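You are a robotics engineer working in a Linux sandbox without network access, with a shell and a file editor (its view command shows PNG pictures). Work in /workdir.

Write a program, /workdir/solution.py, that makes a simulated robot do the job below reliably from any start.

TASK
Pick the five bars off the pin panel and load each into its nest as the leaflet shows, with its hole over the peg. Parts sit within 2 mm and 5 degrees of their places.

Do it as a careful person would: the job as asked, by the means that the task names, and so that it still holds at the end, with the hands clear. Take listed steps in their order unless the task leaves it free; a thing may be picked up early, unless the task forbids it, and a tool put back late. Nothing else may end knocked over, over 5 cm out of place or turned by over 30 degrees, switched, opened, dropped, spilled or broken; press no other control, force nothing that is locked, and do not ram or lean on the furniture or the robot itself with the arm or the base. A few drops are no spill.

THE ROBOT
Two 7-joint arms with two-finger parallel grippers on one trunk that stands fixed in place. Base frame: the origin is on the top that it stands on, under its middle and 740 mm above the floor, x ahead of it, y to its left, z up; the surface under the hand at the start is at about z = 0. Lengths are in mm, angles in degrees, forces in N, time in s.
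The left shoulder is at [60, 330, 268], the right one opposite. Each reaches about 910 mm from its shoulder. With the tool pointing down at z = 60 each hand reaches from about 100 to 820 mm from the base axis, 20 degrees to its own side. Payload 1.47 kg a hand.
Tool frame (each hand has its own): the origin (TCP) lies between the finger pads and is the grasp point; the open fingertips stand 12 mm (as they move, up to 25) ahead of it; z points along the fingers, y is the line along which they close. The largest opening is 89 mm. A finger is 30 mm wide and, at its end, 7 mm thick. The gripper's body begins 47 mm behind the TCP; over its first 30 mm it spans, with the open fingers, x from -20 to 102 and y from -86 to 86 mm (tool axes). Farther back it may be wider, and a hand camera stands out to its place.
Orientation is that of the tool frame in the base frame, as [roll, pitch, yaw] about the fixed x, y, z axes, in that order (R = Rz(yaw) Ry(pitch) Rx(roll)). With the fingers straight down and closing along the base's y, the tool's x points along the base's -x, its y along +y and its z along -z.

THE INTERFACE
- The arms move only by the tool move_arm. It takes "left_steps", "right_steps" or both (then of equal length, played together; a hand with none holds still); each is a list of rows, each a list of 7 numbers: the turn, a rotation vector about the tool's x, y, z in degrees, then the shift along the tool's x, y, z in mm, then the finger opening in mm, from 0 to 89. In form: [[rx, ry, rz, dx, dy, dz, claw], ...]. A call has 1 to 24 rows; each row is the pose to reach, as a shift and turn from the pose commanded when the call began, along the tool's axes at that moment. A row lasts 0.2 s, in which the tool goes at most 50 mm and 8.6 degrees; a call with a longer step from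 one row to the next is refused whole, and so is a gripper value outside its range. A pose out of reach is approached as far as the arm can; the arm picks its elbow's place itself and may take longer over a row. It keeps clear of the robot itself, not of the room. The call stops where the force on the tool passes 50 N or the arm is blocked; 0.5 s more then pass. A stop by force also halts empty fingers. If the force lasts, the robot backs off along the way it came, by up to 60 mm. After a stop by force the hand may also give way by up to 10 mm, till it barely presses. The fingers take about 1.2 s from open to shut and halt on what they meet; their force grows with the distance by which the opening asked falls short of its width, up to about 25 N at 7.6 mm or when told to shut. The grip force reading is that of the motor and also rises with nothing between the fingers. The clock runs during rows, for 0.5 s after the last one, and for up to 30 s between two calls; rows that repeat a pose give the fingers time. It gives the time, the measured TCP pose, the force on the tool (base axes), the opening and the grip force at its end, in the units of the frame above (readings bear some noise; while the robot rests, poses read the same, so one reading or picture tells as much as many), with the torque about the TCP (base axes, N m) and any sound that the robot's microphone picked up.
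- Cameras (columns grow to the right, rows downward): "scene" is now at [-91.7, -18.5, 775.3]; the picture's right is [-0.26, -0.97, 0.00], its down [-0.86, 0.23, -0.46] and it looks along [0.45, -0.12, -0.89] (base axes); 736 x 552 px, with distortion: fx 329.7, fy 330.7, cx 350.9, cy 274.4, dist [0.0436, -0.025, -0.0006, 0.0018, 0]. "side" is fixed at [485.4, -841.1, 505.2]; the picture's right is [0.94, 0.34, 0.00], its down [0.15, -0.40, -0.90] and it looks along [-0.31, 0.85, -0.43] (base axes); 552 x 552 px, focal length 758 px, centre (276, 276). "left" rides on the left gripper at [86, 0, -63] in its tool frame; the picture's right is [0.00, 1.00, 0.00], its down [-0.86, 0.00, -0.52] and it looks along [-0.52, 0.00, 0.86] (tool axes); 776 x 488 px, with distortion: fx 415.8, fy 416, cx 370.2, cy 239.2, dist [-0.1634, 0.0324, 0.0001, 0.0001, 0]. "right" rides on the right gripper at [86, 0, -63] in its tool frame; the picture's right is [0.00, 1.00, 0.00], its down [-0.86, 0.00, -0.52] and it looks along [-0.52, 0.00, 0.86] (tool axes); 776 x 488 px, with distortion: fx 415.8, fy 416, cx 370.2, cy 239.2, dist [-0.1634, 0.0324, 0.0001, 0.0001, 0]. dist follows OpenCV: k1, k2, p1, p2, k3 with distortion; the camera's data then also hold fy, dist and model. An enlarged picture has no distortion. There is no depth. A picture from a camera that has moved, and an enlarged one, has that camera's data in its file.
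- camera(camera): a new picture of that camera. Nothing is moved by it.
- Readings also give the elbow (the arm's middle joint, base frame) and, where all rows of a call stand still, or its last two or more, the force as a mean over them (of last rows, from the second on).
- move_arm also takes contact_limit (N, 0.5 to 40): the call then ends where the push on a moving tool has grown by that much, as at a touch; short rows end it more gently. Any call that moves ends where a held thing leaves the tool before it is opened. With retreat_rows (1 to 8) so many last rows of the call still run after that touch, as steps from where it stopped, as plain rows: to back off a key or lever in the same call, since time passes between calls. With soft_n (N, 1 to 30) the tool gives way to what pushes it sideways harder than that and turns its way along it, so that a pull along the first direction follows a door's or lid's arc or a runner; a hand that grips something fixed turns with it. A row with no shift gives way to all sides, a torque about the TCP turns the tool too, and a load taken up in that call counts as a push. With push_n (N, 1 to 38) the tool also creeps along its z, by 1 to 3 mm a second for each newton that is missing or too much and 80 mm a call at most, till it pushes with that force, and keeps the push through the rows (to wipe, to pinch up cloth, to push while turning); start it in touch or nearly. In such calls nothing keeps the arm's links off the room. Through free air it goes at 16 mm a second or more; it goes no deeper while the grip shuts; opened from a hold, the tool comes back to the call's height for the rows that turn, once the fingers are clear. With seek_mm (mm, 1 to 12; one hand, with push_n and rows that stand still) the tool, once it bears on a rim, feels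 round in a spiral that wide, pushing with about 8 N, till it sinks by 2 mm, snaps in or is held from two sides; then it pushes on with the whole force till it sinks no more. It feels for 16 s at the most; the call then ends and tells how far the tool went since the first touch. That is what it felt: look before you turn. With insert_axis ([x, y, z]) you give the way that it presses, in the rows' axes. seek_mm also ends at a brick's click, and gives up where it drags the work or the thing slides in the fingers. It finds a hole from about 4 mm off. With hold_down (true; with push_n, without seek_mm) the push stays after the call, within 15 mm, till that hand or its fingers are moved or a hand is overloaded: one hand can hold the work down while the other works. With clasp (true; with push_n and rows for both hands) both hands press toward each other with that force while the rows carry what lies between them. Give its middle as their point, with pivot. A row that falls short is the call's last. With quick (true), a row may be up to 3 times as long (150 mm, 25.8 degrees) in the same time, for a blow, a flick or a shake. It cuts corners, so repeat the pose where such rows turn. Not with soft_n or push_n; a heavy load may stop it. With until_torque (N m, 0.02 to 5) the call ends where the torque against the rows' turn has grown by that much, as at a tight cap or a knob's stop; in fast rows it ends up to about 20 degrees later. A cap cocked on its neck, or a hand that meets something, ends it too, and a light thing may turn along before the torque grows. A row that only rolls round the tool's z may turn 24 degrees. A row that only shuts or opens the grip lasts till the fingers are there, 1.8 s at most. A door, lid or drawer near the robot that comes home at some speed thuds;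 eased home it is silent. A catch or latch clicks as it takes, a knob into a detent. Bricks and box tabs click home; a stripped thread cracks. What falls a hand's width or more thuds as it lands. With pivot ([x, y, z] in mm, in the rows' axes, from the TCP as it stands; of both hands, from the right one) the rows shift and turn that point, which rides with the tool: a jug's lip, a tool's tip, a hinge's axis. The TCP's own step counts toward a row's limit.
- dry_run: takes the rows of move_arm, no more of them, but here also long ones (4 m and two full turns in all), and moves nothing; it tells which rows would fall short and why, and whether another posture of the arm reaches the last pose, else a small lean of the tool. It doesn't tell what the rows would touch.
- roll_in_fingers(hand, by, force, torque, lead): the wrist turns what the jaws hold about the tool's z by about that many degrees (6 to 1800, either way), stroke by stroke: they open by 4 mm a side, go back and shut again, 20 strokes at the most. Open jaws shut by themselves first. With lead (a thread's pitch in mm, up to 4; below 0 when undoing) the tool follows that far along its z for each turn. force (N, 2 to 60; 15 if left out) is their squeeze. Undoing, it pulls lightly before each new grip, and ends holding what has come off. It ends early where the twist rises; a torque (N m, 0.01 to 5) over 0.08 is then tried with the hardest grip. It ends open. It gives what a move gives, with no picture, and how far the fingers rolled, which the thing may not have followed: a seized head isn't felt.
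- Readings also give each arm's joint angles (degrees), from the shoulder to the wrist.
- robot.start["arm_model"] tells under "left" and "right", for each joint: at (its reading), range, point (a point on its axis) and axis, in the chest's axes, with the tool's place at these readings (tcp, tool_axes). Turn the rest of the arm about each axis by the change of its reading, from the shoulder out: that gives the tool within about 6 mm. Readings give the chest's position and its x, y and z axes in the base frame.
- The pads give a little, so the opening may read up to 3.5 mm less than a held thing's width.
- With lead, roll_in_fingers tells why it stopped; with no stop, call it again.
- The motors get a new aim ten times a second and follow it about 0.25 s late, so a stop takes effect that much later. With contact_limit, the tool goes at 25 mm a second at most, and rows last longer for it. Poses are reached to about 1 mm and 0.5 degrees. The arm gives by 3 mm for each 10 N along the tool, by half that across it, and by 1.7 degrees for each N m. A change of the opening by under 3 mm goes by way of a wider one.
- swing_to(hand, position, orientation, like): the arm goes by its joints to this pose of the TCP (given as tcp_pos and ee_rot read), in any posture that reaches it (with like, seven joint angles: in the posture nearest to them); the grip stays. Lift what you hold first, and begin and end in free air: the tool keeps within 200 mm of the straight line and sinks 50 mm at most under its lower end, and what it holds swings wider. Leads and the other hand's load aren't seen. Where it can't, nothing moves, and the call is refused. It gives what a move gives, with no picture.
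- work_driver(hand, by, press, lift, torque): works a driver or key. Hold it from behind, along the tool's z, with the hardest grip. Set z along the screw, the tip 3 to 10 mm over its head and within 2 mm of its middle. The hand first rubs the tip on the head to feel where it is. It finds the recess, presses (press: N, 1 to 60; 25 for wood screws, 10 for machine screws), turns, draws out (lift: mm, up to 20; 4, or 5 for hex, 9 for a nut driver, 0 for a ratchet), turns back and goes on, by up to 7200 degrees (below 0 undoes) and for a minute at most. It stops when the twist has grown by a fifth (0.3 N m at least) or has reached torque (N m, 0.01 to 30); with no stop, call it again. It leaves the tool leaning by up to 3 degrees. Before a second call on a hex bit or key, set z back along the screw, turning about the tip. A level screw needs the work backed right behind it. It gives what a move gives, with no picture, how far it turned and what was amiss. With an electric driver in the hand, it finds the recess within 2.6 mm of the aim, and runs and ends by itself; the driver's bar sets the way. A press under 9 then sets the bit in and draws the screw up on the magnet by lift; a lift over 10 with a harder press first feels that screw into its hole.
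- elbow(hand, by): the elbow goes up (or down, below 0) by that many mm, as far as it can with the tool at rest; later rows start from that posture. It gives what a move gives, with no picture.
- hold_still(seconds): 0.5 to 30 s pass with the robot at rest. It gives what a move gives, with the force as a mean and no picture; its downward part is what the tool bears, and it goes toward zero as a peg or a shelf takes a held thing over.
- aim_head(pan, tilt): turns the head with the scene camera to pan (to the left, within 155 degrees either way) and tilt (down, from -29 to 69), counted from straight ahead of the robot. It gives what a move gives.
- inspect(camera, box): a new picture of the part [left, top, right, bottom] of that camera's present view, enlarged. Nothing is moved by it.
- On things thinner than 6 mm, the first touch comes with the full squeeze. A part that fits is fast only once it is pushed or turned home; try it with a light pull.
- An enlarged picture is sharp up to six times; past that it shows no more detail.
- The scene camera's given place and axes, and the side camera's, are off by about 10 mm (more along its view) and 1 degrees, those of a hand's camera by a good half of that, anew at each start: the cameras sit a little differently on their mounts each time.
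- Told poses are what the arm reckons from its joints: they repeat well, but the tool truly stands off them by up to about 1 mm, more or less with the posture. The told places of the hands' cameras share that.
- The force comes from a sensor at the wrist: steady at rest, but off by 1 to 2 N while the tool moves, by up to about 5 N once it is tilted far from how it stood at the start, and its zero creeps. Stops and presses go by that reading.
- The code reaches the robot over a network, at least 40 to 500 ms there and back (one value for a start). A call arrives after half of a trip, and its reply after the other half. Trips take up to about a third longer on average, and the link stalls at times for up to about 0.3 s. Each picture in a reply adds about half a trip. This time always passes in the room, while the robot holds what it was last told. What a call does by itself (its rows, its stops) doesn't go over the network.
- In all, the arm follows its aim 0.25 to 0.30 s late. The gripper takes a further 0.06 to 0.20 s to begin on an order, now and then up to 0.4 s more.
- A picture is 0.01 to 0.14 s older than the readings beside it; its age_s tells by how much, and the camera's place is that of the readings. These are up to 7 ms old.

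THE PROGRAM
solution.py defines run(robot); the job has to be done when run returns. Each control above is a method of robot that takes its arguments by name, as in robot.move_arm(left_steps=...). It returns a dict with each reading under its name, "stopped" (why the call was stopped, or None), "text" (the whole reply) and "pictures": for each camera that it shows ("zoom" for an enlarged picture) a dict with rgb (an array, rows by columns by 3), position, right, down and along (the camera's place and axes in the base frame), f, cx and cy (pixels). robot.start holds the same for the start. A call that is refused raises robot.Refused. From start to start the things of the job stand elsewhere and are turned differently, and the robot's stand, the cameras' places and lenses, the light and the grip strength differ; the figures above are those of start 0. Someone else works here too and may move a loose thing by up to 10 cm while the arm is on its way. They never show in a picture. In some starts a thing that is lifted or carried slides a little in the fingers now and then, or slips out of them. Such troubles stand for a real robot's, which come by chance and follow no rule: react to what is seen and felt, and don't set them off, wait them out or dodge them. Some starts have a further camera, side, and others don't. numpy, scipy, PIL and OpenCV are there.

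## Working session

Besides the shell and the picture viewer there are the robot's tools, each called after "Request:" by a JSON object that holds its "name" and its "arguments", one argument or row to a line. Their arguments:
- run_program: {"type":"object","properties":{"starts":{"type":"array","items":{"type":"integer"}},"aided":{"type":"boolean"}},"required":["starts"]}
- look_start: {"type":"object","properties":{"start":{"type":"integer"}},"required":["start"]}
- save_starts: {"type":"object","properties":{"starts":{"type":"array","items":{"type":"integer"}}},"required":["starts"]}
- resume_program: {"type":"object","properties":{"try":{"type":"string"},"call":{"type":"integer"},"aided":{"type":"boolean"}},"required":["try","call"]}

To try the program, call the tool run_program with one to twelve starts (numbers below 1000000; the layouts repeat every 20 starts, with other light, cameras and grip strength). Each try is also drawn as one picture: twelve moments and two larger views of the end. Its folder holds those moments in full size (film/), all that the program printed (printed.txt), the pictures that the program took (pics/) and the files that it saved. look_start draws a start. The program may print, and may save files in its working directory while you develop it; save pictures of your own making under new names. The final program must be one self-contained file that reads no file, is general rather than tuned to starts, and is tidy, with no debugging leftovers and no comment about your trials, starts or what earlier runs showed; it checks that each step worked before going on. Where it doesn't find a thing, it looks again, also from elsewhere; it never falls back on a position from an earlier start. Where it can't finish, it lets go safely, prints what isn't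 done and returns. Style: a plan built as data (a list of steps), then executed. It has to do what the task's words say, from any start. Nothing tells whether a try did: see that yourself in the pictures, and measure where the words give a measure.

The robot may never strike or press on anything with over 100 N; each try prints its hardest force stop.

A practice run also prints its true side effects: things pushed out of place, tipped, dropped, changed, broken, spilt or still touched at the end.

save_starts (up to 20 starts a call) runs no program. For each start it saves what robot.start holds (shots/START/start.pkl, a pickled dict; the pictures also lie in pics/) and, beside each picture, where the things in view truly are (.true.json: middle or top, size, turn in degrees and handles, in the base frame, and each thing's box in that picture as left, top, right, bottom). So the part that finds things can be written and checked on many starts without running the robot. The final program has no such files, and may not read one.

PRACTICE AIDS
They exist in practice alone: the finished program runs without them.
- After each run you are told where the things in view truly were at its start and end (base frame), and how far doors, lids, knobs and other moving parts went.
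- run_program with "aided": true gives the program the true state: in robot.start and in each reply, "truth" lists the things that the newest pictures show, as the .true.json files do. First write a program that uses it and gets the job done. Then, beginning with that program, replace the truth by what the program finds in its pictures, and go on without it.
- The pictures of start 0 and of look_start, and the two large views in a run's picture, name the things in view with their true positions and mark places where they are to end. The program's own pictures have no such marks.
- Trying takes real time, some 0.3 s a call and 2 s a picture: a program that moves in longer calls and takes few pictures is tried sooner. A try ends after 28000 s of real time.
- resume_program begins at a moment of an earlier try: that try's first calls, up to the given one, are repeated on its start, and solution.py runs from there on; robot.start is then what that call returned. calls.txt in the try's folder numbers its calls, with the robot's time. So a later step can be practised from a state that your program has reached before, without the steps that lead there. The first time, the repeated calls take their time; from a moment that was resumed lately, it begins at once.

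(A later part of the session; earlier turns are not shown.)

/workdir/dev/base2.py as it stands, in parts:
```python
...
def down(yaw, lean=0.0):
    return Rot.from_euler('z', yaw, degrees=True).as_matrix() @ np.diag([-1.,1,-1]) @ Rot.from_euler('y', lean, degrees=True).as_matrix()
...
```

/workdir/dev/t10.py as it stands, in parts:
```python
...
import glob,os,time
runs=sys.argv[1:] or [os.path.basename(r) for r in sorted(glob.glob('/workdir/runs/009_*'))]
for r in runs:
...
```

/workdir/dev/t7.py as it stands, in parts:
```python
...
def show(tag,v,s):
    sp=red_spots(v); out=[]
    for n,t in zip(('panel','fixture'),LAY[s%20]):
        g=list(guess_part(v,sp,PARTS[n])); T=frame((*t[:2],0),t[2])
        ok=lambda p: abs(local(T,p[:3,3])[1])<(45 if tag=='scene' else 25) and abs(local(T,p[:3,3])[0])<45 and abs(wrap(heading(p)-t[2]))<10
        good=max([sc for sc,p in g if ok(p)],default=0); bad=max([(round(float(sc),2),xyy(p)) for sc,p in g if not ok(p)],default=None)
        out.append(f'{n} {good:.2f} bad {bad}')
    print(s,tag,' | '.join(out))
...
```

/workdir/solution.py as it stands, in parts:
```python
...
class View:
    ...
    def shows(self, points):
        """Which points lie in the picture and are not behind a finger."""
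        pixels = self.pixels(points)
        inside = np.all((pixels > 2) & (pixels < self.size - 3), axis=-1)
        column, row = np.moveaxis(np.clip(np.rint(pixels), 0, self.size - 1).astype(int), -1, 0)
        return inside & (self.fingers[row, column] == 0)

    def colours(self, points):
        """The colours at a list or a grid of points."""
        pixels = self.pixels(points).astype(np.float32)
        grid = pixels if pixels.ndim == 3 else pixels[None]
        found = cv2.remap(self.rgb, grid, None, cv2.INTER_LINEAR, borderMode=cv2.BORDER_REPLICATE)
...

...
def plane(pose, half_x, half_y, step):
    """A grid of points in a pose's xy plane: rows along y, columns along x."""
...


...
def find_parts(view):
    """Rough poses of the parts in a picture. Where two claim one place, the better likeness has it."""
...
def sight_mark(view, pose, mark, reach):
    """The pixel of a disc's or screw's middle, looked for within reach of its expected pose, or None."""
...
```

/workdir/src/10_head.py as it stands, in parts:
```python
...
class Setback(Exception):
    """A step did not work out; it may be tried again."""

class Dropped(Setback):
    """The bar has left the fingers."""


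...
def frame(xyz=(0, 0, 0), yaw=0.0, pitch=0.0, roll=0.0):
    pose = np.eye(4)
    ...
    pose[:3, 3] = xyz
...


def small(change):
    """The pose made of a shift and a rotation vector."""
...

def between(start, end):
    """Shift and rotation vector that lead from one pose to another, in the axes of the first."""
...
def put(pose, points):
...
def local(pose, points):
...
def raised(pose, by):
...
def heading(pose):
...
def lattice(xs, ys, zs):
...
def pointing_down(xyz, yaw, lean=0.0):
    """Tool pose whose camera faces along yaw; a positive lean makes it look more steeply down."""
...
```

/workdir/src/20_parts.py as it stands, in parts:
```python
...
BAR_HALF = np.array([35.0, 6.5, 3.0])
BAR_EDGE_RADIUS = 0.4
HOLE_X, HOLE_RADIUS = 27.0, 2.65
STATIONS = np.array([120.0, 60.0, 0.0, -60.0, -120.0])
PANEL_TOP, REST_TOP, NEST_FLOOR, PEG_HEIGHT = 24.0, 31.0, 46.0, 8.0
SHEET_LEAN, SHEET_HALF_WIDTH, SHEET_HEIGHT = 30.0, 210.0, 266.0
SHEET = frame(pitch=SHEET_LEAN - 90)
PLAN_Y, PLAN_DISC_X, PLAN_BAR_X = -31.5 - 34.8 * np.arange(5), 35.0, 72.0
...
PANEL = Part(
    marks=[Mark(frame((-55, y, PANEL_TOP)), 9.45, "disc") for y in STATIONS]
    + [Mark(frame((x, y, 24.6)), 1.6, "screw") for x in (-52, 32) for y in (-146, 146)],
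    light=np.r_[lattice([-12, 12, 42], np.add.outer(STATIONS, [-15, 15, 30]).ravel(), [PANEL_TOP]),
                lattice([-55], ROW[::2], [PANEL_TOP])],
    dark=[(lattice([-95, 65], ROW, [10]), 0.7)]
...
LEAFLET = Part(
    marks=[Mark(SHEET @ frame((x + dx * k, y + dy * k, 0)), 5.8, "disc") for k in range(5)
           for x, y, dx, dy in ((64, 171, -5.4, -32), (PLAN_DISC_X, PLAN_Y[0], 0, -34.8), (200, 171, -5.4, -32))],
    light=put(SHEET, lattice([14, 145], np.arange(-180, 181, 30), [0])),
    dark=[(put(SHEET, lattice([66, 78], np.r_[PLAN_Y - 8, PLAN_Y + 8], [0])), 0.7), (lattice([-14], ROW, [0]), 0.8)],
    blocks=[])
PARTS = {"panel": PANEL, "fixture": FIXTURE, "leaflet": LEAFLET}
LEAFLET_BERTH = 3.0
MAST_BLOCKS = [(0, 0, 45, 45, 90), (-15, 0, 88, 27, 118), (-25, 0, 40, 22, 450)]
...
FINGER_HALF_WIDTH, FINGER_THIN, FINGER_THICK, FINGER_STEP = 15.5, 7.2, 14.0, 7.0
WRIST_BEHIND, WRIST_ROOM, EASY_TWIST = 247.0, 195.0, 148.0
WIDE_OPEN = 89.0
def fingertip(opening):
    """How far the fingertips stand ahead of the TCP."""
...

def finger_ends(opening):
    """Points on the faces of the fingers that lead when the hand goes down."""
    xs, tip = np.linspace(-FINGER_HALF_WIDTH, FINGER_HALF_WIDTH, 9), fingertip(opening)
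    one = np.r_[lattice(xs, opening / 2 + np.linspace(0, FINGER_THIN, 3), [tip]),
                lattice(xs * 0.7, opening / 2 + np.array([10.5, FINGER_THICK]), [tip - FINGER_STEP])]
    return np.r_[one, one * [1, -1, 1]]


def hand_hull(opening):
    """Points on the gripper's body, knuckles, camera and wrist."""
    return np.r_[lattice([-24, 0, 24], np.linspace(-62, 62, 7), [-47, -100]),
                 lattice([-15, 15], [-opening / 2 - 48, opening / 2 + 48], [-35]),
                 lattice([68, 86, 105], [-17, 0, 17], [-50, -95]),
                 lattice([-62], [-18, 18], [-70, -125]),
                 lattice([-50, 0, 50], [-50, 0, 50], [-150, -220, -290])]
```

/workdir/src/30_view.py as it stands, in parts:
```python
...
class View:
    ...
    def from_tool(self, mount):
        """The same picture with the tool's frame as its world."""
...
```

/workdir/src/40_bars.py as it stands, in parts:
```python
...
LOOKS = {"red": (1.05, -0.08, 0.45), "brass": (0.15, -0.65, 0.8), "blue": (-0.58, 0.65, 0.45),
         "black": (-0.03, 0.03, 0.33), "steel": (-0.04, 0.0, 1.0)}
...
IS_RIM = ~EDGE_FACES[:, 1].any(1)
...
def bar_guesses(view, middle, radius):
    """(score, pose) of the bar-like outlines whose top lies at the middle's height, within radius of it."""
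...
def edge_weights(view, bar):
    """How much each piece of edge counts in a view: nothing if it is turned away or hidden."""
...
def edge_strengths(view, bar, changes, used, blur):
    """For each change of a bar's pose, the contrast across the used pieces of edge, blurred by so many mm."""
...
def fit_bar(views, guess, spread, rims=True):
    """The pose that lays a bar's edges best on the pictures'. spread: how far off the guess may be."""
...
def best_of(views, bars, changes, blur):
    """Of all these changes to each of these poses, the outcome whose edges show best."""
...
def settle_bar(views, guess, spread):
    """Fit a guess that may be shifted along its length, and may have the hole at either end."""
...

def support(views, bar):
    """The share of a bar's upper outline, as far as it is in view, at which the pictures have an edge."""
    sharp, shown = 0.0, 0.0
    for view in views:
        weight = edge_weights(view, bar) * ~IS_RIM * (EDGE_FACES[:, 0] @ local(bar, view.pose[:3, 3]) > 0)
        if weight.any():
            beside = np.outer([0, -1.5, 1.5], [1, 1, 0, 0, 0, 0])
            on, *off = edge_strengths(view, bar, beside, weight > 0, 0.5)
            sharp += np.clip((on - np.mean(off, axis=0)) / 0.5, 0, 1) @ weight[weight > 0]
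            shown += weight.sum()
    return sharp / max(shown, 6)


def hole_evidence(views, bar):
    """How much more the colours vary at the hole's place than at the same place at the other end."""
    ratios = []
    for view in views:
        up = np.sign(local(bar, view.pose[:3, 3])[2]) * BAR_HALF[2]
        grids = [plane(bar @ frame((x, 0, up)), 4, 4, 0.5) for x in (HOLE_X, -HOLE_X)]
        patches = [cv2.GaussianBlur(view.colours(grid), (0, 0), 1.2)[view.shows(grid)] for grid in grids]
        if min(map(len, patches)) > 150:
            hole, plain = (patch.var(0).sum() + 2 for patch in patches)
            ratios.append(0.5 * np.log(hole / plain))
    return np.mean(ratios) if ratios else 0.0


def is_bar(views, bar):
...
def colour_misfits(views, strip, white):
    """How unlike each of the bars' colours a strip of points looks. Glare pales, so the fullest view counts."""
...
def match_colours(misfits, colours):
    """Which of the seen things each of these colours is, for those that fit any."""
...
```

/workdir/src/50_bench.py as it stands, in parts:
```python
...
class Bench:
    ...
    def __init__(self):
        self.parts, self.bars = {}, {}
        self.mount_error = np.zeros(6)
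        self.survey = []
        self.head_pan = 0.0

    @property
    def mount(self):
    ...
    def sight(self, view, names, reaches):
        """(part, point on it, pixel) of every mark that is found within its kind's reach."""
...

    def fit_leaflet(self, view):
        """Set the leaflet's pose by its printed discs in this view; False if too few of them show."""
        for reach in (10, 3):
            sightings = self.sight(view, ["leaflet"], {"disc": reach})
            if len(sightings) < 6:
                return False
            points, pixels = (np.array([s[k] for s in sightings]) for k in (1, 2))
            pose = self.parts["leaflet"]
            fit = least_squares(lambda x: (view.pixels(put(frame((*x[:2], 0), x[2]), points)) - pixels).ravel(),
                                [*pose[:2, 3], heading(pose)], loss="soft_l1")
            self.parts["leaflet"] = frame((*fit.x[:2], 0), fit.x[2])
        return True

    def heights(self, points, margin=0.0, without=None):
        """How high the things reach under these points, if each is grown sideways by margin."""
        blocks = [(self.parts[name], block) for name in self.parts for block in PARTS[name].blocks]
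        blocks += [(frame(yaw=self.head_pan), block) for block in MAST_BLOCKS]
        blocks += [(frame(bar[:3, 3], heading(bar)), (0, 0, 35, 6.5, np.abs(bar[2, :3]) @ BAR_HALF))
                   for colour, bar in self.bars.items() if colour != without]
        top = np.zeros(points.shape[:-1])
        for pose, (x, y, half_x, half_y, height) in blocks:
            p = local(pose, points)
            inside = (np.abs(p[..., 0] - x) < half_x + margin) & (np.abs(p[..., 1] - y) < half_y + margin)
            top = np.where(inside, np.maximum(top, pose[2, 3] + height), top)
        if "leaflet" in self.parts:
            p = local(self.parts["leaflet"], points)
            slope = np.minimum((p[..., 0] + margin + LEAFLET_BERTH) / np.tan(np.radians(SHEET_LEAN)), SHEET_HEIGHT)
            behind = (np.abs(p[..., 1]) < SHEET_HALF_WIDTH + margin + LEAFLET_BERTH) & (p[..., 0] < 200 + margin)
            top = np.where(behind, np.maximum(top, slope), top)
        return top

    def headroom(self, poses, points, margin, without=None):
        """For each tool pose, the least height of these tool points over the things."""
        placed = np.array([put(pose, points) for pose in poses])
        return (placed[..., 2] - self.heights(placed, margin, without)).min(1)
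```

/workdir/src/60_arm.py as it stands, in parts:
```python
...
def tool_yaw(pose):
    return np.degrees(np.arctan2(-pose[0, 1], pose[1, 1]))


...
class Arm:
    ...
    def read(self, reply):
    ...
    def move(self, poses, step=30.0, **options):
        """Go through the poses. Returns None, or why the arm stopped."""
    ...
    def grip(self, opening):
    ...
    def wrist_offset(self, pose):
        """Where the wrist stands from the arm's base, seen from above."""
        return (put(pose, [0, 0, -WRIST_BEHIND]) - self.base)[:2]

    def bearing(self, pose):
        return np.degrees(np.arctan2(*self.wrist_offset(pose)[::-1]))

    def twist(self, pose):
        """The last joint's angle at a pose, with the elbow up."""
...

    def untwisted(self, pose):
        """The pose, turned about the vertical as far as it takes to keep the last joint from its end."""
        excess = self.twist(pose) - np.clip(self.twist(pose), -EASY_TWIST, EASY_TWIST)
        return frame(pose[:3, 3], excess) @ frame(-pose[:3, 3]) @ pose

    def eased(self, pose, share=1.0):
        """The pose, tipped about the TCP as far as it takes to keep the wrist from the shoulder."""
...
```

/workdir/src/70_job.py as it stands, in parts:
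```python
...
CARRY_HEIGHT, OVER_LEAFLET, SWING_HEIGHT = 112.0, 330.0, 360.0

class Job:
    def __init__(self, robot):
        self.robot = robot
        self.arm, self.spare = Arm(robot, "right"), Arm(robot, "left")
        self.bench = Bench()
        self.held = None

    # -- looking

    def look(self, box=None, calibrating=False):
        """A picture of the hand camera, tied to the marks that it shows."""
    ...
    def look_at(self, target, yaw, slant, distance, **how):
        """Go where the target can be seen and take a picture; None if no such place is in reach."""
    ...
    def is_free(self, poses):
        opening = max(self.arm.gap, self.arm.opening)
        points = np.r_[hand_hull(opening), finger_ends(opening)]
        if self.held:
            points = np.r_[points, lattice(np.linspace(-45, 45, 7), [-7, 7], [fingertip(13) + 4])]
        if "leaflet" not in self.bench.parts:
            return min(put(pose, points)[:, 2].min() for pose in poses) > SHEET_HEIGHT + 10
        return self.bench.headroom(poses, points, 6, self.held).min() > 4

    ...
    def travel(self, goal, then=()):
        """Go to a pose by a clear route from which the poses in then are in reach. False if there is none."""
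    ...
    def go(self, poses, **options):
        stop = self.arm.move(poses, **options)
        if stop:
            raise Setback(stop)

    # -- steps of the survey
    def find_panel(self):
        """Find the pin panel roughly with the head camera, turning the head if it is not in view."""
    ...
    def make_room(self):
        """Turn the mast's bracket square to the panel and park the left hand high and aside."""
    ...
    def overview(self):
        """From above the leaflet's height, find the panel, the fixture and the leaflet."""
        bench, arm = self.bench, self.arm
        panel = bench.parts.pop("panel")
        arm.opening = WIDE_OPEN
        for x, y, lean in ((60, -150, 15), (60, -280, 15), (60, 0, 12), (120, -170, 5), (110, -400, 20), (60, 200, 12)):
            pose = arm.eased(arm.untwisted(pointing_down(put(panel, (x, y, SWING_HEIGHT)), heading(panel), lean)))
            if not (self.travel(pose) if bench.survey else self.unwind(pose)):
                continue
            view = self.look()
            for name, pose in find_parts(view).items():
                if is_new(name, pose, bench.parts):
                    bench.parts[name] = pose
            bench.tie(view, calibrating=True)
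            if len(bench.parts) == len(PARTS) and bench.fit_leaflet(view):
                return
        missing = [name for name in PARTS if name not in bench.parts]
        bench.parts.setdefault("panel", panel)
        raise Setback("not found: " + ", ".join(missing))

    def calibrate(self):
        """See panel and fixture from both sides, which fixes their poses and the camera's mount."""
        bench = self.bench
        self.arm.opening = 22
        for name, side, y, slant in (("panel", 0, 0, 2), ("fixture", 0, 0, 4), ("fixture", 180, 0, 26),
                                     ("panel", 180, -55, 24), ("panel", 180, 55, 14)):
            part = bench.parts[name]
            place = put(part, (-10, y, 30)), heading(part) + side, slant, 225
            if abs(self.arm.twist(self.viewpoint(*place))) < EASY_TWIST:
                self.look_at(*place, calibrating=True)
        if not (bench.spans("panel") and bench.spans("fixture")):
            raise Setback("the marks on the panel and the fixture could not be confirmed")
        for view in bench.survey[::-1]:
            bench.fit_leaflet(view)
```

```bash
cd /workdir && python - <<'E'
s=open('src/40_bars.py').read()
a=s.index("def support("); b=s.index("def hole_evidence")
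s=s[:a]+'''def support(views, bar):
    """The share of a bar's outline, as far as it is in view, at whose upper or lower edge a picture has one."""
    sharp, shown = 0.0, 0.0
    for view in views:
        used = (edge_weights(view, bar) > 0.5) & ~IS_RIM
        if used.any():
            on, *beside = edge_strengths(view, bar, np.outer([0, -1.5, 1.5], [1, 1, 0, 0, 0, 0]), used, 0.5)
            found = np.zeros(len(used))
            found[used] = np.clip((on - np.mean(beside, axis=0)) / 0.5, 0, 1)
            sharp += found.reshape(2, -1).max(0).sum()
            shown += used.reshape(2, -1).any(0).sum()
    return sharp / max(shown, 8)


'''+s[b:]
open('src/40_bars.py','w').write(s)

s=open('src/20_parts.py').read()
a=s.index("def finger_ends"); b=s.index("def hand_hull")
s=s[:a]+'''def finger_ends(opening):
    """Points on the faces of the fingers that lead when the hand goes down."""
    xs, tip = np.linspace(-FINGER_HALF_WIDTH, FINGER_HALF_WIDTH, 6), fingertip(opening)
    one = np.r_[lattice(xs, opening / 2 + np.array([0, FINGER_THIN]), [tip]),
                lattice(xs[[0, -1]], opening / 2 + np.array([0, FINGER_THIN]), tip - np.array([5, 10, 16])),
                lattice(np.linspace(-11, 11, 4), [opening / 2 + FINGER_THICK], [tip - FINGER_STEP])]
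    return np.r_[one, one * [1, -1, 1]]


'''+s[b:]
s=s.replace('''PANEL_TOP, REST_TOP''','''BAR_HULL = lattice(np.linspace(-35, 35, 15), [-6.5, 6.5], [-3, 3])
PANEL_TOP, REST_TOP''').replace("BAR_EDGE_RADIUS = 0.4\n","")
open('src/20_parts.py','w').write(s)

s=open('src/50_bench.py').read()
s=s.replace('''        self.head_pan = 0.0
''','''        self.head_pan = 0.0
        self.white = np.ones(3)
''')
a=s.index("    def fit_leaflet")
s=s[:a]+'''    def fit_leaflet(self, view):
        """Set the leaflet's pose by its printed discs in this view; False if too few of them show."""
        for reach in (10, 3):
            sightings = self.sight(view, ["leaflet"], {"disc": reach})
            if len(sightings) < 6:
                return False
            points, pixels = (np.array([s[k] for s in sightings]) for k in (1, 2))
            pose = self.parts["leaflet"]
            fit = least_squares(lambda x: (view.pixels(put(frame((*x[:2], 0), x[2]), points)) - pixels).ravel(),
                                [*pose[:2, 3], heading(pose)], loss="soft_l1")
            self.parts["leaflet"] = frame((*fit.x[:2], 0), fit.x[2])
        return True

    def read_plan(self, view):
        """The nest of each colour, from the leaflet's drawing of the loaded fixture; None if it is unclear."""
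        sheet, strips = self.parts["leaflet"] @ SHEET, []
        for y in PLAN_Y:
            pixel = sight_mark(view, sheet @ frame((PLAN_DISC_X, y, 0)), LEAFLET.marks[0], 4)
            strips.append(plane(sheet @ frame((PLAN_BAR_X, y, 0)), 8, 1.5, 0.5))
            if pixel is None or not view.shows(strips[-1]).all():
                return None
        paper = put(self.parts["leaflet"], LEAFLET.light)
        white = 0.75 * np.median(view.colours(paper)[view.shows(paper)], axis=0)
        plan = match_colours([colour_misfits([view], strip, white) for strip in strips], list(LOOKS))
        return plan if len(plan) == len(LOOKS) else None

    def find_bars(self, views, middle, radius, tops, spread):
        """Note the poses of the missing bars that these views show near a place, with their tops at such heights."""
        missing = [colour for colour in LOOKS if colour not in self.bars]
        guesses = [guess for view, top in product(views, tops) for guess in bar_guesses(view, (*middle[:2], top), radius)]
        tried, found, misfits, matches = [], [], [], {}
        for _, guess in sorted(guesses, key=lambda guess: -guess[0]):
            if len(matches) == len(missing) or len(tried) >= 10 + len(missing):
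                break
            if (self.is_taken(guess, found) or not self.could_lie(guess)
                    or any(np.linalg.norm(between(guess, other)) < 6 for other in tried)):
                continue
            tried.append(guess)
            bar = settle_bar(views, guess, spread)
            if is_bar(views, bar) and not self.is_taken(bar, found):
                found.append(bar)
                misfits.append(colour_misfits(views, plane(raised(bar, BAR_HALF[2]), 21, 2, 1.0), self.white))
                matches = match_colours(misfits, missing)
        self.bars.update({colour: found[k] for colour, k in matches.items()})

    def is_taken(self, pose, found):
        """Whether a pose lies along a bar that is known already."""
        ends = put(pose, [[-20, 0, 0], [20, 0, 0]])
        return any(np.all(np.abs(local(bar, ends)[:, :2]) < (60, 10)) for bar in [*self.bars.values(), *found])

    def could_lie(self, bar):
        """Whether a bar at about this pose would be neither sunk in the things nor afloat above them."""
        under = self.heights(put(bar, BAR_HULL))
        return under.min() - 7 < bar[2, 3] - BAR_HALF[2] < under.max() + 8

    def nest(self, number):
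        return self.parts["fixture"] @ frame((0, STATIONS[number], NEST_FLOOR + BAR_HALF[2]))

    def free_cradles(self, colour):
        """The poses in which a bar could be laid on the panel's rests."""
        cradles = [self.parts["panel"] @ frame((x, y, REST_TOP + BAR_HALF[2]), yaw)
                   for x, y, yaw in product((0, -5, 5), STATIONS, (0, 180))]
        others = [bar for other, bar in self.bars.items() if other != colour]
        return [cradle for cradle in cradles
                if not any(np.all(np.abs(local(cradle, put(bar, BAR_HULL))[:, :2]) < (39, 9), axis=1).any() for bar in others)]

    def heights(self, points, margin=0.0, without=None):
        """How high the things reach under these points, if each is grown sideways by margin."""
        groups = [(pose, PARTS[name].blocks) for name, pose in self.parts.items()]
        groups.append((frame(yaw=self.head_pan), MAST_BLOCKS))
        for colour, bar in self.bars.items():
            if colour != without:
                half_y, half_z = np.abs(bar[2, [2, 1]]) @ [[6.5, 3], [3, 6.5]]
                slope, run = bar[2, 0], np.sqrt(1 - bar[2, 0] ** 2)
                slices = [(x * run, 0, 7, half_y, half_z + x * slope + 7 * abs(slope)) for x in range(-28, 29, 14)]
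                groups.append((frame(bar[:3, 3], heading(bar)), slices))
        top = np.zeros(points.shape[:-1])
        for pose, blocks in groups:
            x, y, _ = np.moveaxis(local(pose, points), -1, 0)
            left, right, near, far = y.max() + margin, y.min() - margin, x.min() - margin, x.max() + margin
            for at_x, at_y, half_x, half_y, height in blocks:
                if near - half_x < at_x < far + half_x and right - half_y < at_y < left + half_y:
                    inside = (np.abs(x - at_x) < half_x + margin) & (np.abs(y - at_y) < half_y + margin)
                    top[inside] = np.maximum(top[inside], pose[2, 3] + height)
        if "leaflet" in self.parts:
            x, y, _ = np.moveaxis(local(self.parts["leaflet"], points), -1, 0)
            slope = np.minimum((x + margin + LEAFLET_BERTH) / np.tan(np.radians(SHEET_LEAN)), SHEET_HEIGHT)
            behind = (np.abs(y) < SHEET_HALF_WIDTH + margin + LEAFLET_BERTH) & (x < 200 + margin)
            top = np.where(behind, np.maximum(top, slope), top)
        return top

    def headroom(self, tools, points, margin, without=None):
        """For each tool pose, the least height of these tool points over the things."""
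        tools = np.asarray(tools)
        placed = points @ tools[:, :3, :3].transpose(0, 2, 1) + tools[:, None, :3, 3]
        return (placed[..., 2] - self.heights(placed, margin, without)).min(1)


'''
open('src/50_bench.py','w').write(s)

s=open('src/60_arm.py').read()
s=s.replace('''    return np.degrees(np.arctan2(-pose[0, 1], pose[1, 1]))''','''    return np.degrees(np.arctan2(-pose[..., 0, 1], pose[..., 1, 1]))''')
s=s.replace('''        return (put(pose, [0, 0, -WRIST_BEHIND]) - self.base)[:2]''','''        return pose[..., :2, 3] - WRIST_BEHIND * pose[..., :2, 2] - self.base[:2]''')
s=s.replace('''        return np.degrees(np.arctan2(*self.wrist_offset(pose)[::-1]))''','''        return np.angle(self.wrist_offset(pose) @ [1, 1j], deg=True)''')
s=s.replace('''    def untwisted(''','''    def is_easy(self, poses):
        """Which poses keep the wrist clear of the shoulder and the last joint clear of its end."""
        return ((np.linalg.norm(self.wrist_offset(poses), axis=-1) > WRIST_ROOM - 6)
                & (np.abs(self.twist(poses)) < EASY_TWIST + 6))

    def untwisted(''')
open('src/60_arm.py','w').write(s)
E
cat > src/65_grips.py <<'E'
# ---------------------------------------------------------------- choosing a grip

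Transfer = namedtuple("Transfer", "grasp opening goal")
OPENINGS = (22.0, 18.0)


def all_grasps():
    """Tool poses in a bar's frame, the best first: deep, upright and at the middle."""
    ranked = []
    for facing, lean, along, depth in product((0, 180), np.arange(-18, 19, 3), np.arange(-21, 22, 1.5), (10, 7.5, 5, 4.2, 3.5)):
        tool = pointing_down((along, 0, BAR_HALF[2] - depth), facing, lean) @ frame((0, 0, -fingertip(13)))
        ranked.append((abs(along) + 0.4 * abs(lean) + 20 / (depth - 2.5) + facing / 1000, tool))
    return np.array([tool for _, tool in sorted(ranked, key=lambda grasp: grasp[0])])


GRASPS = all_grasps()


def usable(bench, arm, colour, tools, opening, margin, among=None):
    """Which of these tool poses the arm takes with ease, with fingers and body clear of all other things."""
    fine = arm.is_easy(tools) & (True if among is None else among)
    for points, aside, above in ((finger_ends(opening), margin, 0.6), (hand_hull(opening), 4, 4)):
        if fine.any():
            fine[fine] = bench.headroom(tools[fine], points, aside, colour) > above
    return fine


def choose_transfer(bench, arm, colour, nest, grasps=GRASPS):
    """How to take a bar and where to: its nest, or else a cradle from which it can be taken there."""
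    bar = level(bench.bars[colour])
    cradles = sorted(bench.free_cradles(colour), key=lambda cradle: np.linalg.norm((cradle - bar)[:3, 3]) // 50)
    for margins in ((2.6, 1.6), (0.8,)):
        for goal in [nest] + cradles:
            for margin, opening in product(margins, OPENINGS):
                fine = usable(bench, arm, colour, bar @ grasps, opening, margin)
                fine = usable(bench, arm, colour, goal @ grasps, opening, margin, fine)
                if fine.any() and (goal is nest or leads_on(bench, arm, colour, goal, nest)):
                    return Transfer(grasps[fine.argmax()], opening, goal)
    return None


def leads_on(bench, arm, colour, cradle, nest):
    fine = usable(bench, arm, colour, cradle @ GRASPS, OPENINGS[-1], 2.6)
    return usable(bench, arm, colour, nest @ GRASPS, OPENINGS[-1], 1.6, fine).any()


def level(bar):
    """A bar's pose without the slight roll and pitch that are errors of measuring."""
    roll, pitch, yaw = Rotation.from_matrix(bar[:3, :3]).as_euler("xyz", degrees=True)
    return frame(bar[:3, 3], yaw, pitch * (abs(pitch) > 2.5), roll * (abs(roll) > 7))


E
python - <<'E'
s=open('/workdir/src/70_job.py').read()
s=s.replace("        self.held = None\n","        self.plan, self.last_seen = {}, {}\n        self.held, self.in_hand = None, None\n")
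s=s.replace('''            points = np.r_[points, lattice(np.linspace(-45, 45, 7), [-7, 7], [fingertip(13) + 4])]''','''            points = np.r_[points, put(self.in_hand, BAR_HULL)]''')
s=s.replace('''        stop = self.arm.move(poses, **options)
        if stop:
            raise Setback(stop)
''','''        """Move through poses. With a contact limit, tells whether a touch ended the move."""
        stop = self.arm.move(poses, **options)
        if self.held and self.arm.gap < 4:
            self.lose()
        if stop and not ("contact_limit" in options and "as much as was asked" in stop):
            raise Setback(stop)
        return bool(stop)

    def rise(self, height=CARRY_HEIGHT):
        if self.arm.aim[2, 3] < height - 1:
            self.go([raised(self.arm.aim, height - self.arm.aim[2, 3])], step=12)

    def steer(self, tool, view):
        """What to tell the arm so that the tool truly comes to a pose, by how far off it is in this view."""
        return tool @ np.linalg.inv(small(view.slack)) @ np.linalg.inv(self.arm.pose) @ self.arm.aim
''')
s=s.replace('''            if len(bench.parts) == len(PARTS) and bench.fit_leaflet(view):
                return
''','''            if len(bench.parts) == len(PARTS):
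                return
''')
s=s.replace('''        for view in bench.survey[::-1]:
            bench.fit_leaflet(view)
''','''        bench.fit_leaflet(self.leaflet_view)
''')
s=s.replace('''    def calibrate(self):''','''    def read_leaflet(self):
        """Read from the leaflet's drawing which bar belongs in which nest."""
        bench, arm = self.bench, self.arm
        for x, y, lean in ((20, -70, 4), (0, -130, 0), (40, -10, 8)):
            leaflet = bench.parts["leaflet"]
            if not self.travel(arm.eased(arm.untwisted(pointing_down(put(leaflet, (x, y, SWING_HEIGHT)), heading(leaflet), lean)))):
                continue
            view = self.look()
            bench.parts["leaflet"] = find_parts(view).get("leaflet", leaflet)
            if not bench.fit_leaflet(view):
                continue
            drawing = view.pixels(put(bench.parts["leaflet"] @ SHEET, lattice([0, 120], [0, -205], [0])))
            zoom = self.look(box=np.clip(np.r_[drawing.min(0), drawing.max(0)], 0, np.tile(view.size, 2)))
            zoom.pose = view.pose @ np.linalg.inv(view.told) @ zoom.told
            self.plan, self.leaflet_view = bench.read_plan(zoom), view
            if self.plan:
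                bench.survey.append(view)
                return
        raise Setback("the leaflet could not be read")

    def calibrate(self):''')
s+='''    def find_bars(self):
        """Find the five bars in the survey's pictures of the panel."""
        bench = self.bench
        panel = bench.parts["panel"]
        views = [view for view in bench.survey if view.pose[2, 3] < SWING_HEIGHT and view.shows(put(panel, [[0, 0, 30]]))[0]]
        grey = put(panel, PANEL.light)
        bench.white = np.median(np.concatenate([view.colours(grey)[view.shows(grey)] for view in views]), axis=0)
        bench.find_bars(views, panel[:3, 3], 170, [34], LYING)
        for colour in LOOKS:
            self.last_seen[colour] = bench.bars.get(colour, panel)[:3, 3]

    # -- keeping track of the bars

    def forget(self, colour):
        self.last_seen[colour] = self.bench.bars.pop(colour)[:3, 3]

    def lose(self):
        colour, self.held = self.held, None
        self.last_seen[colour] = self.arm.pose[:3, 3]
        raise Setback(f"the {colour} bar has left the fingers")

    def search(self, colour):
        """Look for a bar round where it was last, then on the panel and fixture, then farther out."""
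        bench, last = self.bench, self.last_seen[colour] * (1, 1, 0)
        spots = [last] + sorted((put(bench.parts[name], (0, y, 0)) for name in ("panel", "fixture") for y in (-80, 80)),
                                key=lambda spot: np.linalg.norm(spot - last))
        spots += [last + 150 * np.array([np.cos(a), np.sin(a), 0]) for a in np.radians(np.arange(0, 360, 60))]
        self.arm.opening = WIDE_OPEN
        for spot in spots:
            yaw = self.arm.bearing(frame(spot)) + 180
            places = [put(frame(spot, yaw), (0, side, 25)) for side in (-45, 45)]
            views = [view for place, slant in zip(places, (24, 12)) if (view := self.look_at(place, yaw, slant, 240))]
            if views:
                bench.find_bars(views, spot, 125, [6, 20, 34, 52], FALLEN)
            if colour in bench.bars:
                return
        raise Setback(f"the {colour} bar is not to be seen")

    def refit(self, colour, views):
        """Measure a bar afresh where it is thought to be; if it is not there, it counts as missing."""
        bar = fit_bar(views, self.bench.bars[colour], (1.5, 1.2, 0.7, 1, 1, 1.2))
        if not is_bar(views, bar):
            self.forget(colour)
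            raise Setback(f"the {colour} bar is not where it was")
        self.bench.bars[colour] = bar

    def look_in_hand(self):
        """A picture, from which it is measured how the bar sits between the fingers."""
        view = self.look()
        near = [view.from_tool(self.bench.mount)]
        bar = fit_bar(near, self.in_hand, (1.5, 0.4, 1, 0.7, 1.5, 0.5))
        if not is_bar(near, bar):
            bar = fit_bar(near, best_of(near, [self.in_hand], SLIDES, 1.2), (2, 0.4, 2, 0.7, 3, 0.5))
        if not is_bar(near, bar):
            raise Setback(f"the {self.held} bar cannot be made out in the fingers")
        self.in_hand = bar
        return view

    def is_seated(self, colour):
        if colour not in self.bench.bars:
            return False
        off = between(self.bench.nest(self.plan[colour]), self.bench.bars[colour])
        return np.all(np.abs(off) < (1.8, 1.6, 1.6, 6, 2.5, 2.5))

    # -- handling

    def pick(self, colour):
        """Take a bar, measuring it twice on the way down. Returns where it is to go."""
        bench, arm, nest = self.bench, self.arm, self.bench.nest(self.plan[colour])
        transfer, views = choose_transfer(bench, arm, colour, nest), []
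        for height in (58, 20, 0):
            if transfer is None:
                raise Blocked(f"the fingers have no room at the {colour} bar")
            tool = level(bench.bars[colour]) @ transfer.grasp
            arm.opening = transfer.opening
            if not views:
                if not self.travel(raised(tool, height), then=[tool]):
                    raise Blocked(f"the {colour} bar is out of reach")
            elif height:
                self.go([self.steer(raised(tool, height), views[-1])], step=10)
            else:
                break
            views.append(self.look())
            self.refit(colour, views)
            alike = GRASPS[:, 0, 0] * transfer.grasp[0, 0] > 0
            transfer = choose_transfer(bench, arm, colour, nest, GRASPS[alike])
        tool = self.steer(tool, views[-1])
        if self.go([raised(tool, 15), tool], step=1.5, contact_limit=5):
            if arm.pose[2, 3] > tool[2, 3] + 1.5:
                self.forget(colour)
                raise Setback(f"the fingers met something beside the {colour} bar")
            self.go([raised(arm.aim, 1.0)])
        arm.grip(0)
        self.forget(colour)
        if not 10.5 < arm.gap < 14.5:
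            raise Setback(f"the fingers closed to {arm.gap} mm on the {colour} bar")
        self.held, self.in_hand = colour, np.linalg.inv(transfer.grasp)
        self.go([raised(arm.aim, 16)], step=4)
        self.rise()
        return transfer.goal

    def room_to_let_go(self, goal):
        """The widest opening with which the fingers can let the held bar go at a goal, if any."""
        tool = (goal @ np.linalg.inv(self.in_hand))[None]
        return next((o for o in OPENINGS if usable(self.bench, self.arm, self.held, tool, o, 0.4)[0]), None)

    def place(self, goal):
        """Lower the held bar into a nest or a cradle, and let it go once it is down."""
        arm, colour = self.arm, self.held
        if not self.travel(raised(goal @ np.linalg.inv(self.in_hand), 42), then=[goal @ np.linalg.inv(self.in_hand)]):
            raise Setback(f"the place for the {colour} bar is out of reach")
        view = self.look_in_hand()
        for nudge in ((0, 0), (0, 0), (1, 0), (-1, 0), (0, 0.8), (0, -0.8)):
            for _ in range(3):
                tool = goal @ np.linalg.inv(self.in_hand)
                self.go([self.steer(raised(tool, 14), view)], step=7)
                view = self.look_in_hand()
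                if np.linalg.norm(between(tool, goal @ np.linalg.inv(self.in_hand))) < 2.5:
                    break
            opening = self.room_to_let_go(goal)
            if opening is None:
                raise Setback(f"the {colour} bar sits too far off in the fingers")
            tool = self.steer(goal @ frame((*nudge, 0)) @ np.linalg.inv(self.in_hand), view)
            self.go([raised(tool, 12), raised(tool, -2.5)], step=0.9, contact_limit=6)
            print('   down', between(tool, arm.pose), self.in_hand[:3, 3], view.slack)
            if arm.pose[2, 3] < tool[2, 3] + 1.5:
                self.let_go(goal, opening)
                return
            self.go([raised(arm.aim, 6)], step=4)
        raise Setback(f"the {colour} bar does not go down into its place")

    def let_go(self, expected, opening):
        """Open, rise, and measure where the bar has come to lie."""
        colour, self.held = self.held, None
        self.bench.bars[colour] = expected
        self.arm.grip(opening)
        self.go([raised(self.arm.aim, 16)], step=4)
        self.rise(self.arm.aim[2, 3] + 34)
        self.refit(colour, [self.look()])

    def put_aside(self):
        """Set whatever is in the fingers down on the nearest bare spot of the bench, and rise."""
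        arm = self.arm
        if self.held:
            self.rise()
            spots = sorted(lattice(*[np.arange(-240, 241, 20)] * 2, [0]), key=np.linalg.norm)
            tools = np.array([frame(spot - (0, 0, arm.aim[2, 3] - 30)) @ arm.aim for spot in spots])
            room = self.bench.headroom(tools, lattice(*[np.arange(-45, 46, 15)] * 2, [22]), 10) > 0
            for tool in tools[usable(self.bench, arm, None, raised(tools, 10), 40, 10, room)][:40:8]:
                if self.travel(raised(tool, 45), then=[tool]):
                    break
            self.go([raised(arm.aim, 20 - arm.aim[2, 3])], step=1.5, contact_limit=4)
            self.last_seen[self.held], self.held = arm.pose[:3, 3], None
        arm.grip(max(arm.opening, OPENINGS[0]))
        self.rise()

    def load(self, colour):
        """Bring a bar into its nest, by way of a cradle if it cannot be gripped well where it lies."""
        for _ in range(8):
            try:
                if colour not in self.bench.bars:
                    self.search(colour)
                if self.is_seated(colour):
                    return
                self.place(self.pick(colour))
                print('  ', colour, between(self.bench.nest(self.plan[colour]), self.bench.bars[colour]))
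            except Blocked:
                raise
            except Setback as setback:
                print(f"{setback}; trying again")
                self.put_aside()
        raise Setback(f"the {colour} bar is not in its nest")

'''
s=s.replace("class Job:",'''LYING, FALLEN = (4, 2, 3, 1, 6, 3), (4, 2, 6, 6, 12, 3)
SLIDES = np.array([(x, 0, z, 0, pitch, 0) for x, z, pitch in product(range(-20, 21, 2), range(-8, 9, 2), range(-36, 37, 3))])


class Job:''')
open('/workdir/src/70_job.py','w').write(s)
s=open('/workdir/src/10_head.py').read()
s=s.replace('''class Dropped(Setback):
    """The bar has left the fingers."""''','''class Blocked(Setback):
    """A bar cannot be taken as things lie now."""''')
open('/workdir/src/10_head.py','w').write(s)
E
cat > dev/run_full.py <<'E'

def run(robot):
    j=Job(robot); j.find_panel(); j.make_room(); j.overview(); j.read_leaflet(); j.calibrate(); j.find_bars()
    print(j.plan, list(j.bench.bars))
    todo=sorted(j.plan,key=lambda c:-j.bench.bars[c][2,3] if c in j.bench.bars else 0)
    for c in todo:
        j.load(c)
    j.rise(200)
E
cat src/[0-9]*.py dev/run_full.py dev/tail_rec.py > solution.py
cat > dev/t11.py <<'E'
from rep import *
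import glob,os,time
class FA(Arm):
    def __init__(s): s.base=np.array([60.,-330,268])
plan=dict(brass=0,black=1,blue=2,steel=3,red=4)
for r in sys.argv[1:] or [os.path.basename(r) for r in sorted(glob.glob('/workdir/runs/009_*'))]:
    b,vs,log=views(r); P=b.parts['panel']; b.head_pan=heading(P)
    vv=[v for v in vs.values() if v.kind=='camera' and v.pose[2,3]<330 and v.shows(P[:3,3][None]+[0,0,30])[0]]; L=put(P,PANEL.light)
    b.white=np.median(np.concatenate([v.colours(L)[v.shows(L)] for v in vv]),axis=0)
    t=time.time(); b.find_bars(vv,P[:3,3],170,[34],LYING); print(r,len(b.bars),round(time.time()-t,1), [b.read_plan(v) for v in vs.values() if v.kind=='inspect'])
    for c in sorted(b.bars,key=lambda c:-b.bars[c][2,3]):
        t=time.time(); N=b.nest(plan[c]); tr=choose_transfer(b,FA(),c,N); t=time.time()-t
        if tr is None: print('   ',c,'NONE',round(t,1)); continue
        tip=put(tr.grasp,[0,0,fingertip(13)]); 
        print('   ',c,f'{t:.1f}s z {b.bars[c][2,3]:.1f} along {tip[0]:.1f} depth {3-tip[2]:.1f} lean {np.degrees(np.arcsin(tr.grasp[0,2])):.0f} facing {tool_yaw(tr.grasp):.0f} open {tr.opening}','nest' if tr.goal is N else local(P,tr.goal[:3,3]))
        b.bars[c]=N
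E
cd dev && python t11.py
```

```text
009_start1 5 3.3 [{'red': np.int64(4), 'brass': np.int64(0), 'blue': np.int64(2), 'black': np.int64(1), 'steel': np.int64(3)}]
    blue 0.0s z 34.1 along 0.0 depth 10.0 lean 0 facing 180 open 22.0 nest
    brass 0.0s z 33.8 along 0.0 depth 10.0 lean 0 facing -0 open 22.0 nest
    steel 0.0s z 33.7 along 0.0 depth 10.0 lean 0 facing -0 open 22.0 nest
    black 1.5s z 27.4 along -7.5 depth 5.0 lean 0 facing -0 open 22.0 [-5. 60. 34.]
    red 0.0s z 26.7 along 0.0 depth 5.0 lean 0 facing -0 open 22.0 nest
009_start11 5 3.9 [{'red': np.int64(4), 'brass': np.int64(0), 'blue': np.int64(2), 'black': np.int64(1), 'steel': np.int64(3)}]
    blue 0.1s z 34.0 along 0.0 depth 10.0 lean -9 facing 180 open 22.0 nest
    steel 0.1s z 33.6 along 0.0 depth 7.5 lean -9 facing 180 open 22.0 nest
    black 5.7s z 27.6 along 10.5 depth 5.0 lean 0 facing -0 open 22.0 [ -5. 120.  34.]
    red 1.1s z 26.8 along -10.5 depth 5.0 lean 0 facing -0 open 22.0 [ -5. -60.  34.]
    brass 0.9s z 26.6 along 7.5 depth 5.0 lean 0 facing -0 open 22.0 [-5. 60. 34.]
009_start12 5 3.8 [None]
    red 0.1s z 33.6 along 0.0 depth 10.0 lean 0 facing -0 open 22.0 nest
    blue 0.0s z 33.5 along 0.0 depth 7.5 lean -9 facing 180 open 22.0 nest
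    brass 0.0s z 33.5 along 0.0 depth 10.0 lean -6 facing 180 open 22.0 nest
    black 0.0s z 33.5 along 0.0 depth 7.5 lean -9 facing 180 open 22.0 nest
    steel 4.9s z 26.1 along -10.5 depth 4.2 lean 0 facing -0 open 18.0 [ -5. 120.  34.]
009_start14 5 3.9 [None]
    black 0.0s z 33.9 along 0.0 depth 10.0 lean -9 facing 180 open 22.0 nest
    steel 0.0s z 33.9 along 0.0 depth 10.0 lean -3 facing -0 open 22.0 nest
    red 0.3s z 27.0 along 6.0 depth 3.5 lean 6 facing -0 open 22.0 [ 0.  0. 34.]
    brass 0.8s z 26.8 along 9.0 depth 5.0 lean 0 facing -0 open 22.0 [-5. 60. 34.]
    blue 0.2s z 26.7 along -4.5 depth 5.0 lean 0 facing -0 open 22.0 [  0. -60.  34.]
009_start15 5 3.7 [None]
    brass 0.1s z 33.9 along 0.0 depth 10.0 lean 0 facing -0 open 22.0 nest
    blue 0.0s z 33.9 along 0.0 depth 10.0 lean -9 facing 180 open 22.0 nest
    steel 0.0s z 33.6 along 0.0 depth 7.5 lean -9 facing 180 open 22.0 nest
    black 0.0s z 33.5 along 0.0 depth 10.0 lean -3 facing -0 open 22.0 nest
    red 0.2s z 32.5 along -3.0 depth 3.5 lean 15 facing 180 open 22.0 [ -0. -60.  34.]
009_start16 5 2.7 [{'red': np.int64(4), 'brass': np.int64(0), 'blue': np.int64(2), 'black': np.int64(1), 'steel': np.int64(3)}]
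    blue 0.0s z 34.0 along 0.0 depth 10.0 lean 0 facing 180 open 22.0 nest
    brass 0.0s z 33.8 along 0.0 depth 10.0 lean 0 facing -0 open 22.0 nest
    black NONE 6.7
    steel 0.0s z 33.7 along 0.0 depth 10.0 lean 0 facing -0 open 22.0 nest
    red 0.5s z 26.7 along 10.5 depth 5.0 lean 0 facing -0 open 22.0 [ 5. -0. 34.]
009_start17 5 3.9 [{'red': np.int64(4), 'brass': np.int64(0), 'blue': np.int64(2), 'black': np.int64(1), 'steel': np.int64(3)}]
    blue 0.0s z 33.9 along 0.0 depth 10.0 lean -9 facing 180 open 22.0 nest
    red 0.1s z 33.9 along 0.0 depth 10.0 lean 0 facing -0 open 22.0 nest
    black 0.1s z 33.8 along 0.0 depth 10.0 lean -9 facing 180 open 22.0 nest
    brass 0.0s z 33.5 along 0.0 depth 10.0 lean -6 facing 180 open 22.0 nest
    steel 0.0s z 26.3 along 0.0 depth 3.5 lean -3 facing -0 open 22.0 nest
009_start18 5 3.3 [None]
    red 0.0s z 33.3 along 0.0 depth 10.0 lean 0 facing -0 open 22.0 nest
    black 0.1s z 27.0 along 1.5 depth 5.0 lean 0 facing -0 open 18.0 nest
    blue 0.2s z 26.9 along 9.0 depth 3.5 lean -6 facing 180 open 18.0 [ -5. -60.  34.]
    brass 0.5s z 26.6 along 7.5 depth 5.0 lean 0 facing -0 open 22.0 [ 5.  0. 34.]
    steel 0.0s z 26.4 along 0.0 depth 5.0 lean 0 facing -0 open 22.0 nest
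009_start2 5 2.6 [{'red': np.int64(4), 'brass': np.int64(0), 'blue': np.int64(2), 'black': np.int64(1), 'steel': np.int64(3)}]
    red 0.0s z 33.8 along 0.0 depth 10.0 lean 0 facing -0 open 22.0 nest
    brass 0.3s z 32.1 along 9.0 depth 5.0 lean 6 facing -0 open 22.0 [ 5.  0. 34.]
    black 0.6s z 27.7 along -10.5 depth 5.0 lean 0 facing 180 open 22.0 [-5. 60. 34.]
    blue 0.3s z 27.3 along 7.5 depth 5.0 lean 0 facing 180 open 22.0 [ -5. -60.  34.]
    steel 0.5s z 26.8 along 9.0 depth 5.0 lean 0 facing -0 open 22.0 [-5. 60. 34.]
009_start3 5 2.9 [{'red': np.int64(4), 'brass': np.int64(0), 'blue': np.int64(2), 'black': np.int64(1), 'steel': np.int64(3)}]
    black NONE 7.7
    blue 0.1s z 33.8 along -10.5 depth 4.2 lean -18 facing 180 open 22.0 [   0. -120.   34.]
    red 0.3s z 26.7 along -10.5 depth 5.0 lean 0 facing -0 open 22.0 [ -5. -60.  34.]
    brass 0.3s z 26.7 along -9.0 depth 3.5 lean 6 facing -0 open 22.0 [-5.  0. 34.]
    steel 0.1s z 26.7 along 0.0 depth 5.0 lean 0 facing -0 open 18.0 nest
009_start6 5 4.7 [None]
    blue 0.1s z 33.9 along 0.0 depth 10.0 lean -9 facing 180 open 22.0 nest
    steel 0.1s z 33.7 along 0.0 depth 10.0 lean -3 facing -0 open 22.0 nest
    black 0.4s z 32.3 along 4.5 depth 3.5 lean -15 facing -0 open 22.0 [ -0. 120.  34.]
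    red 0.2s z 26.9 along 1.5 depth 5.0 lean 0 facing -0 open 18.0 nest
    brass 1.3s z 26.6 along -10.5 depth 4.2 lean 3 facing -0 open 22.0 [-5. 60. 34.]
009_start9 5 4.9 [None]
    red 0.1s z 34.0 along 0.0 depth 10.0 lean -9 facing 180 open 22.0 nest
    black 0.1s z 34.0 along 0.0 depth 10.0 lean -3 facing -0 open 22.0 nest
    blue 0.1s z 33.9 along 0.0 depth 10.0 lean -9 facing 180 open 22.0 nest
    brass 0.2s z 33.8 along 0.0 depth 4.2 lean -18 facing -0 open 22.0 nest
    steel 0.1s z 33.8 along 0.0 depth 10.0 lean -9 facing 180 open 22.0 nest
```

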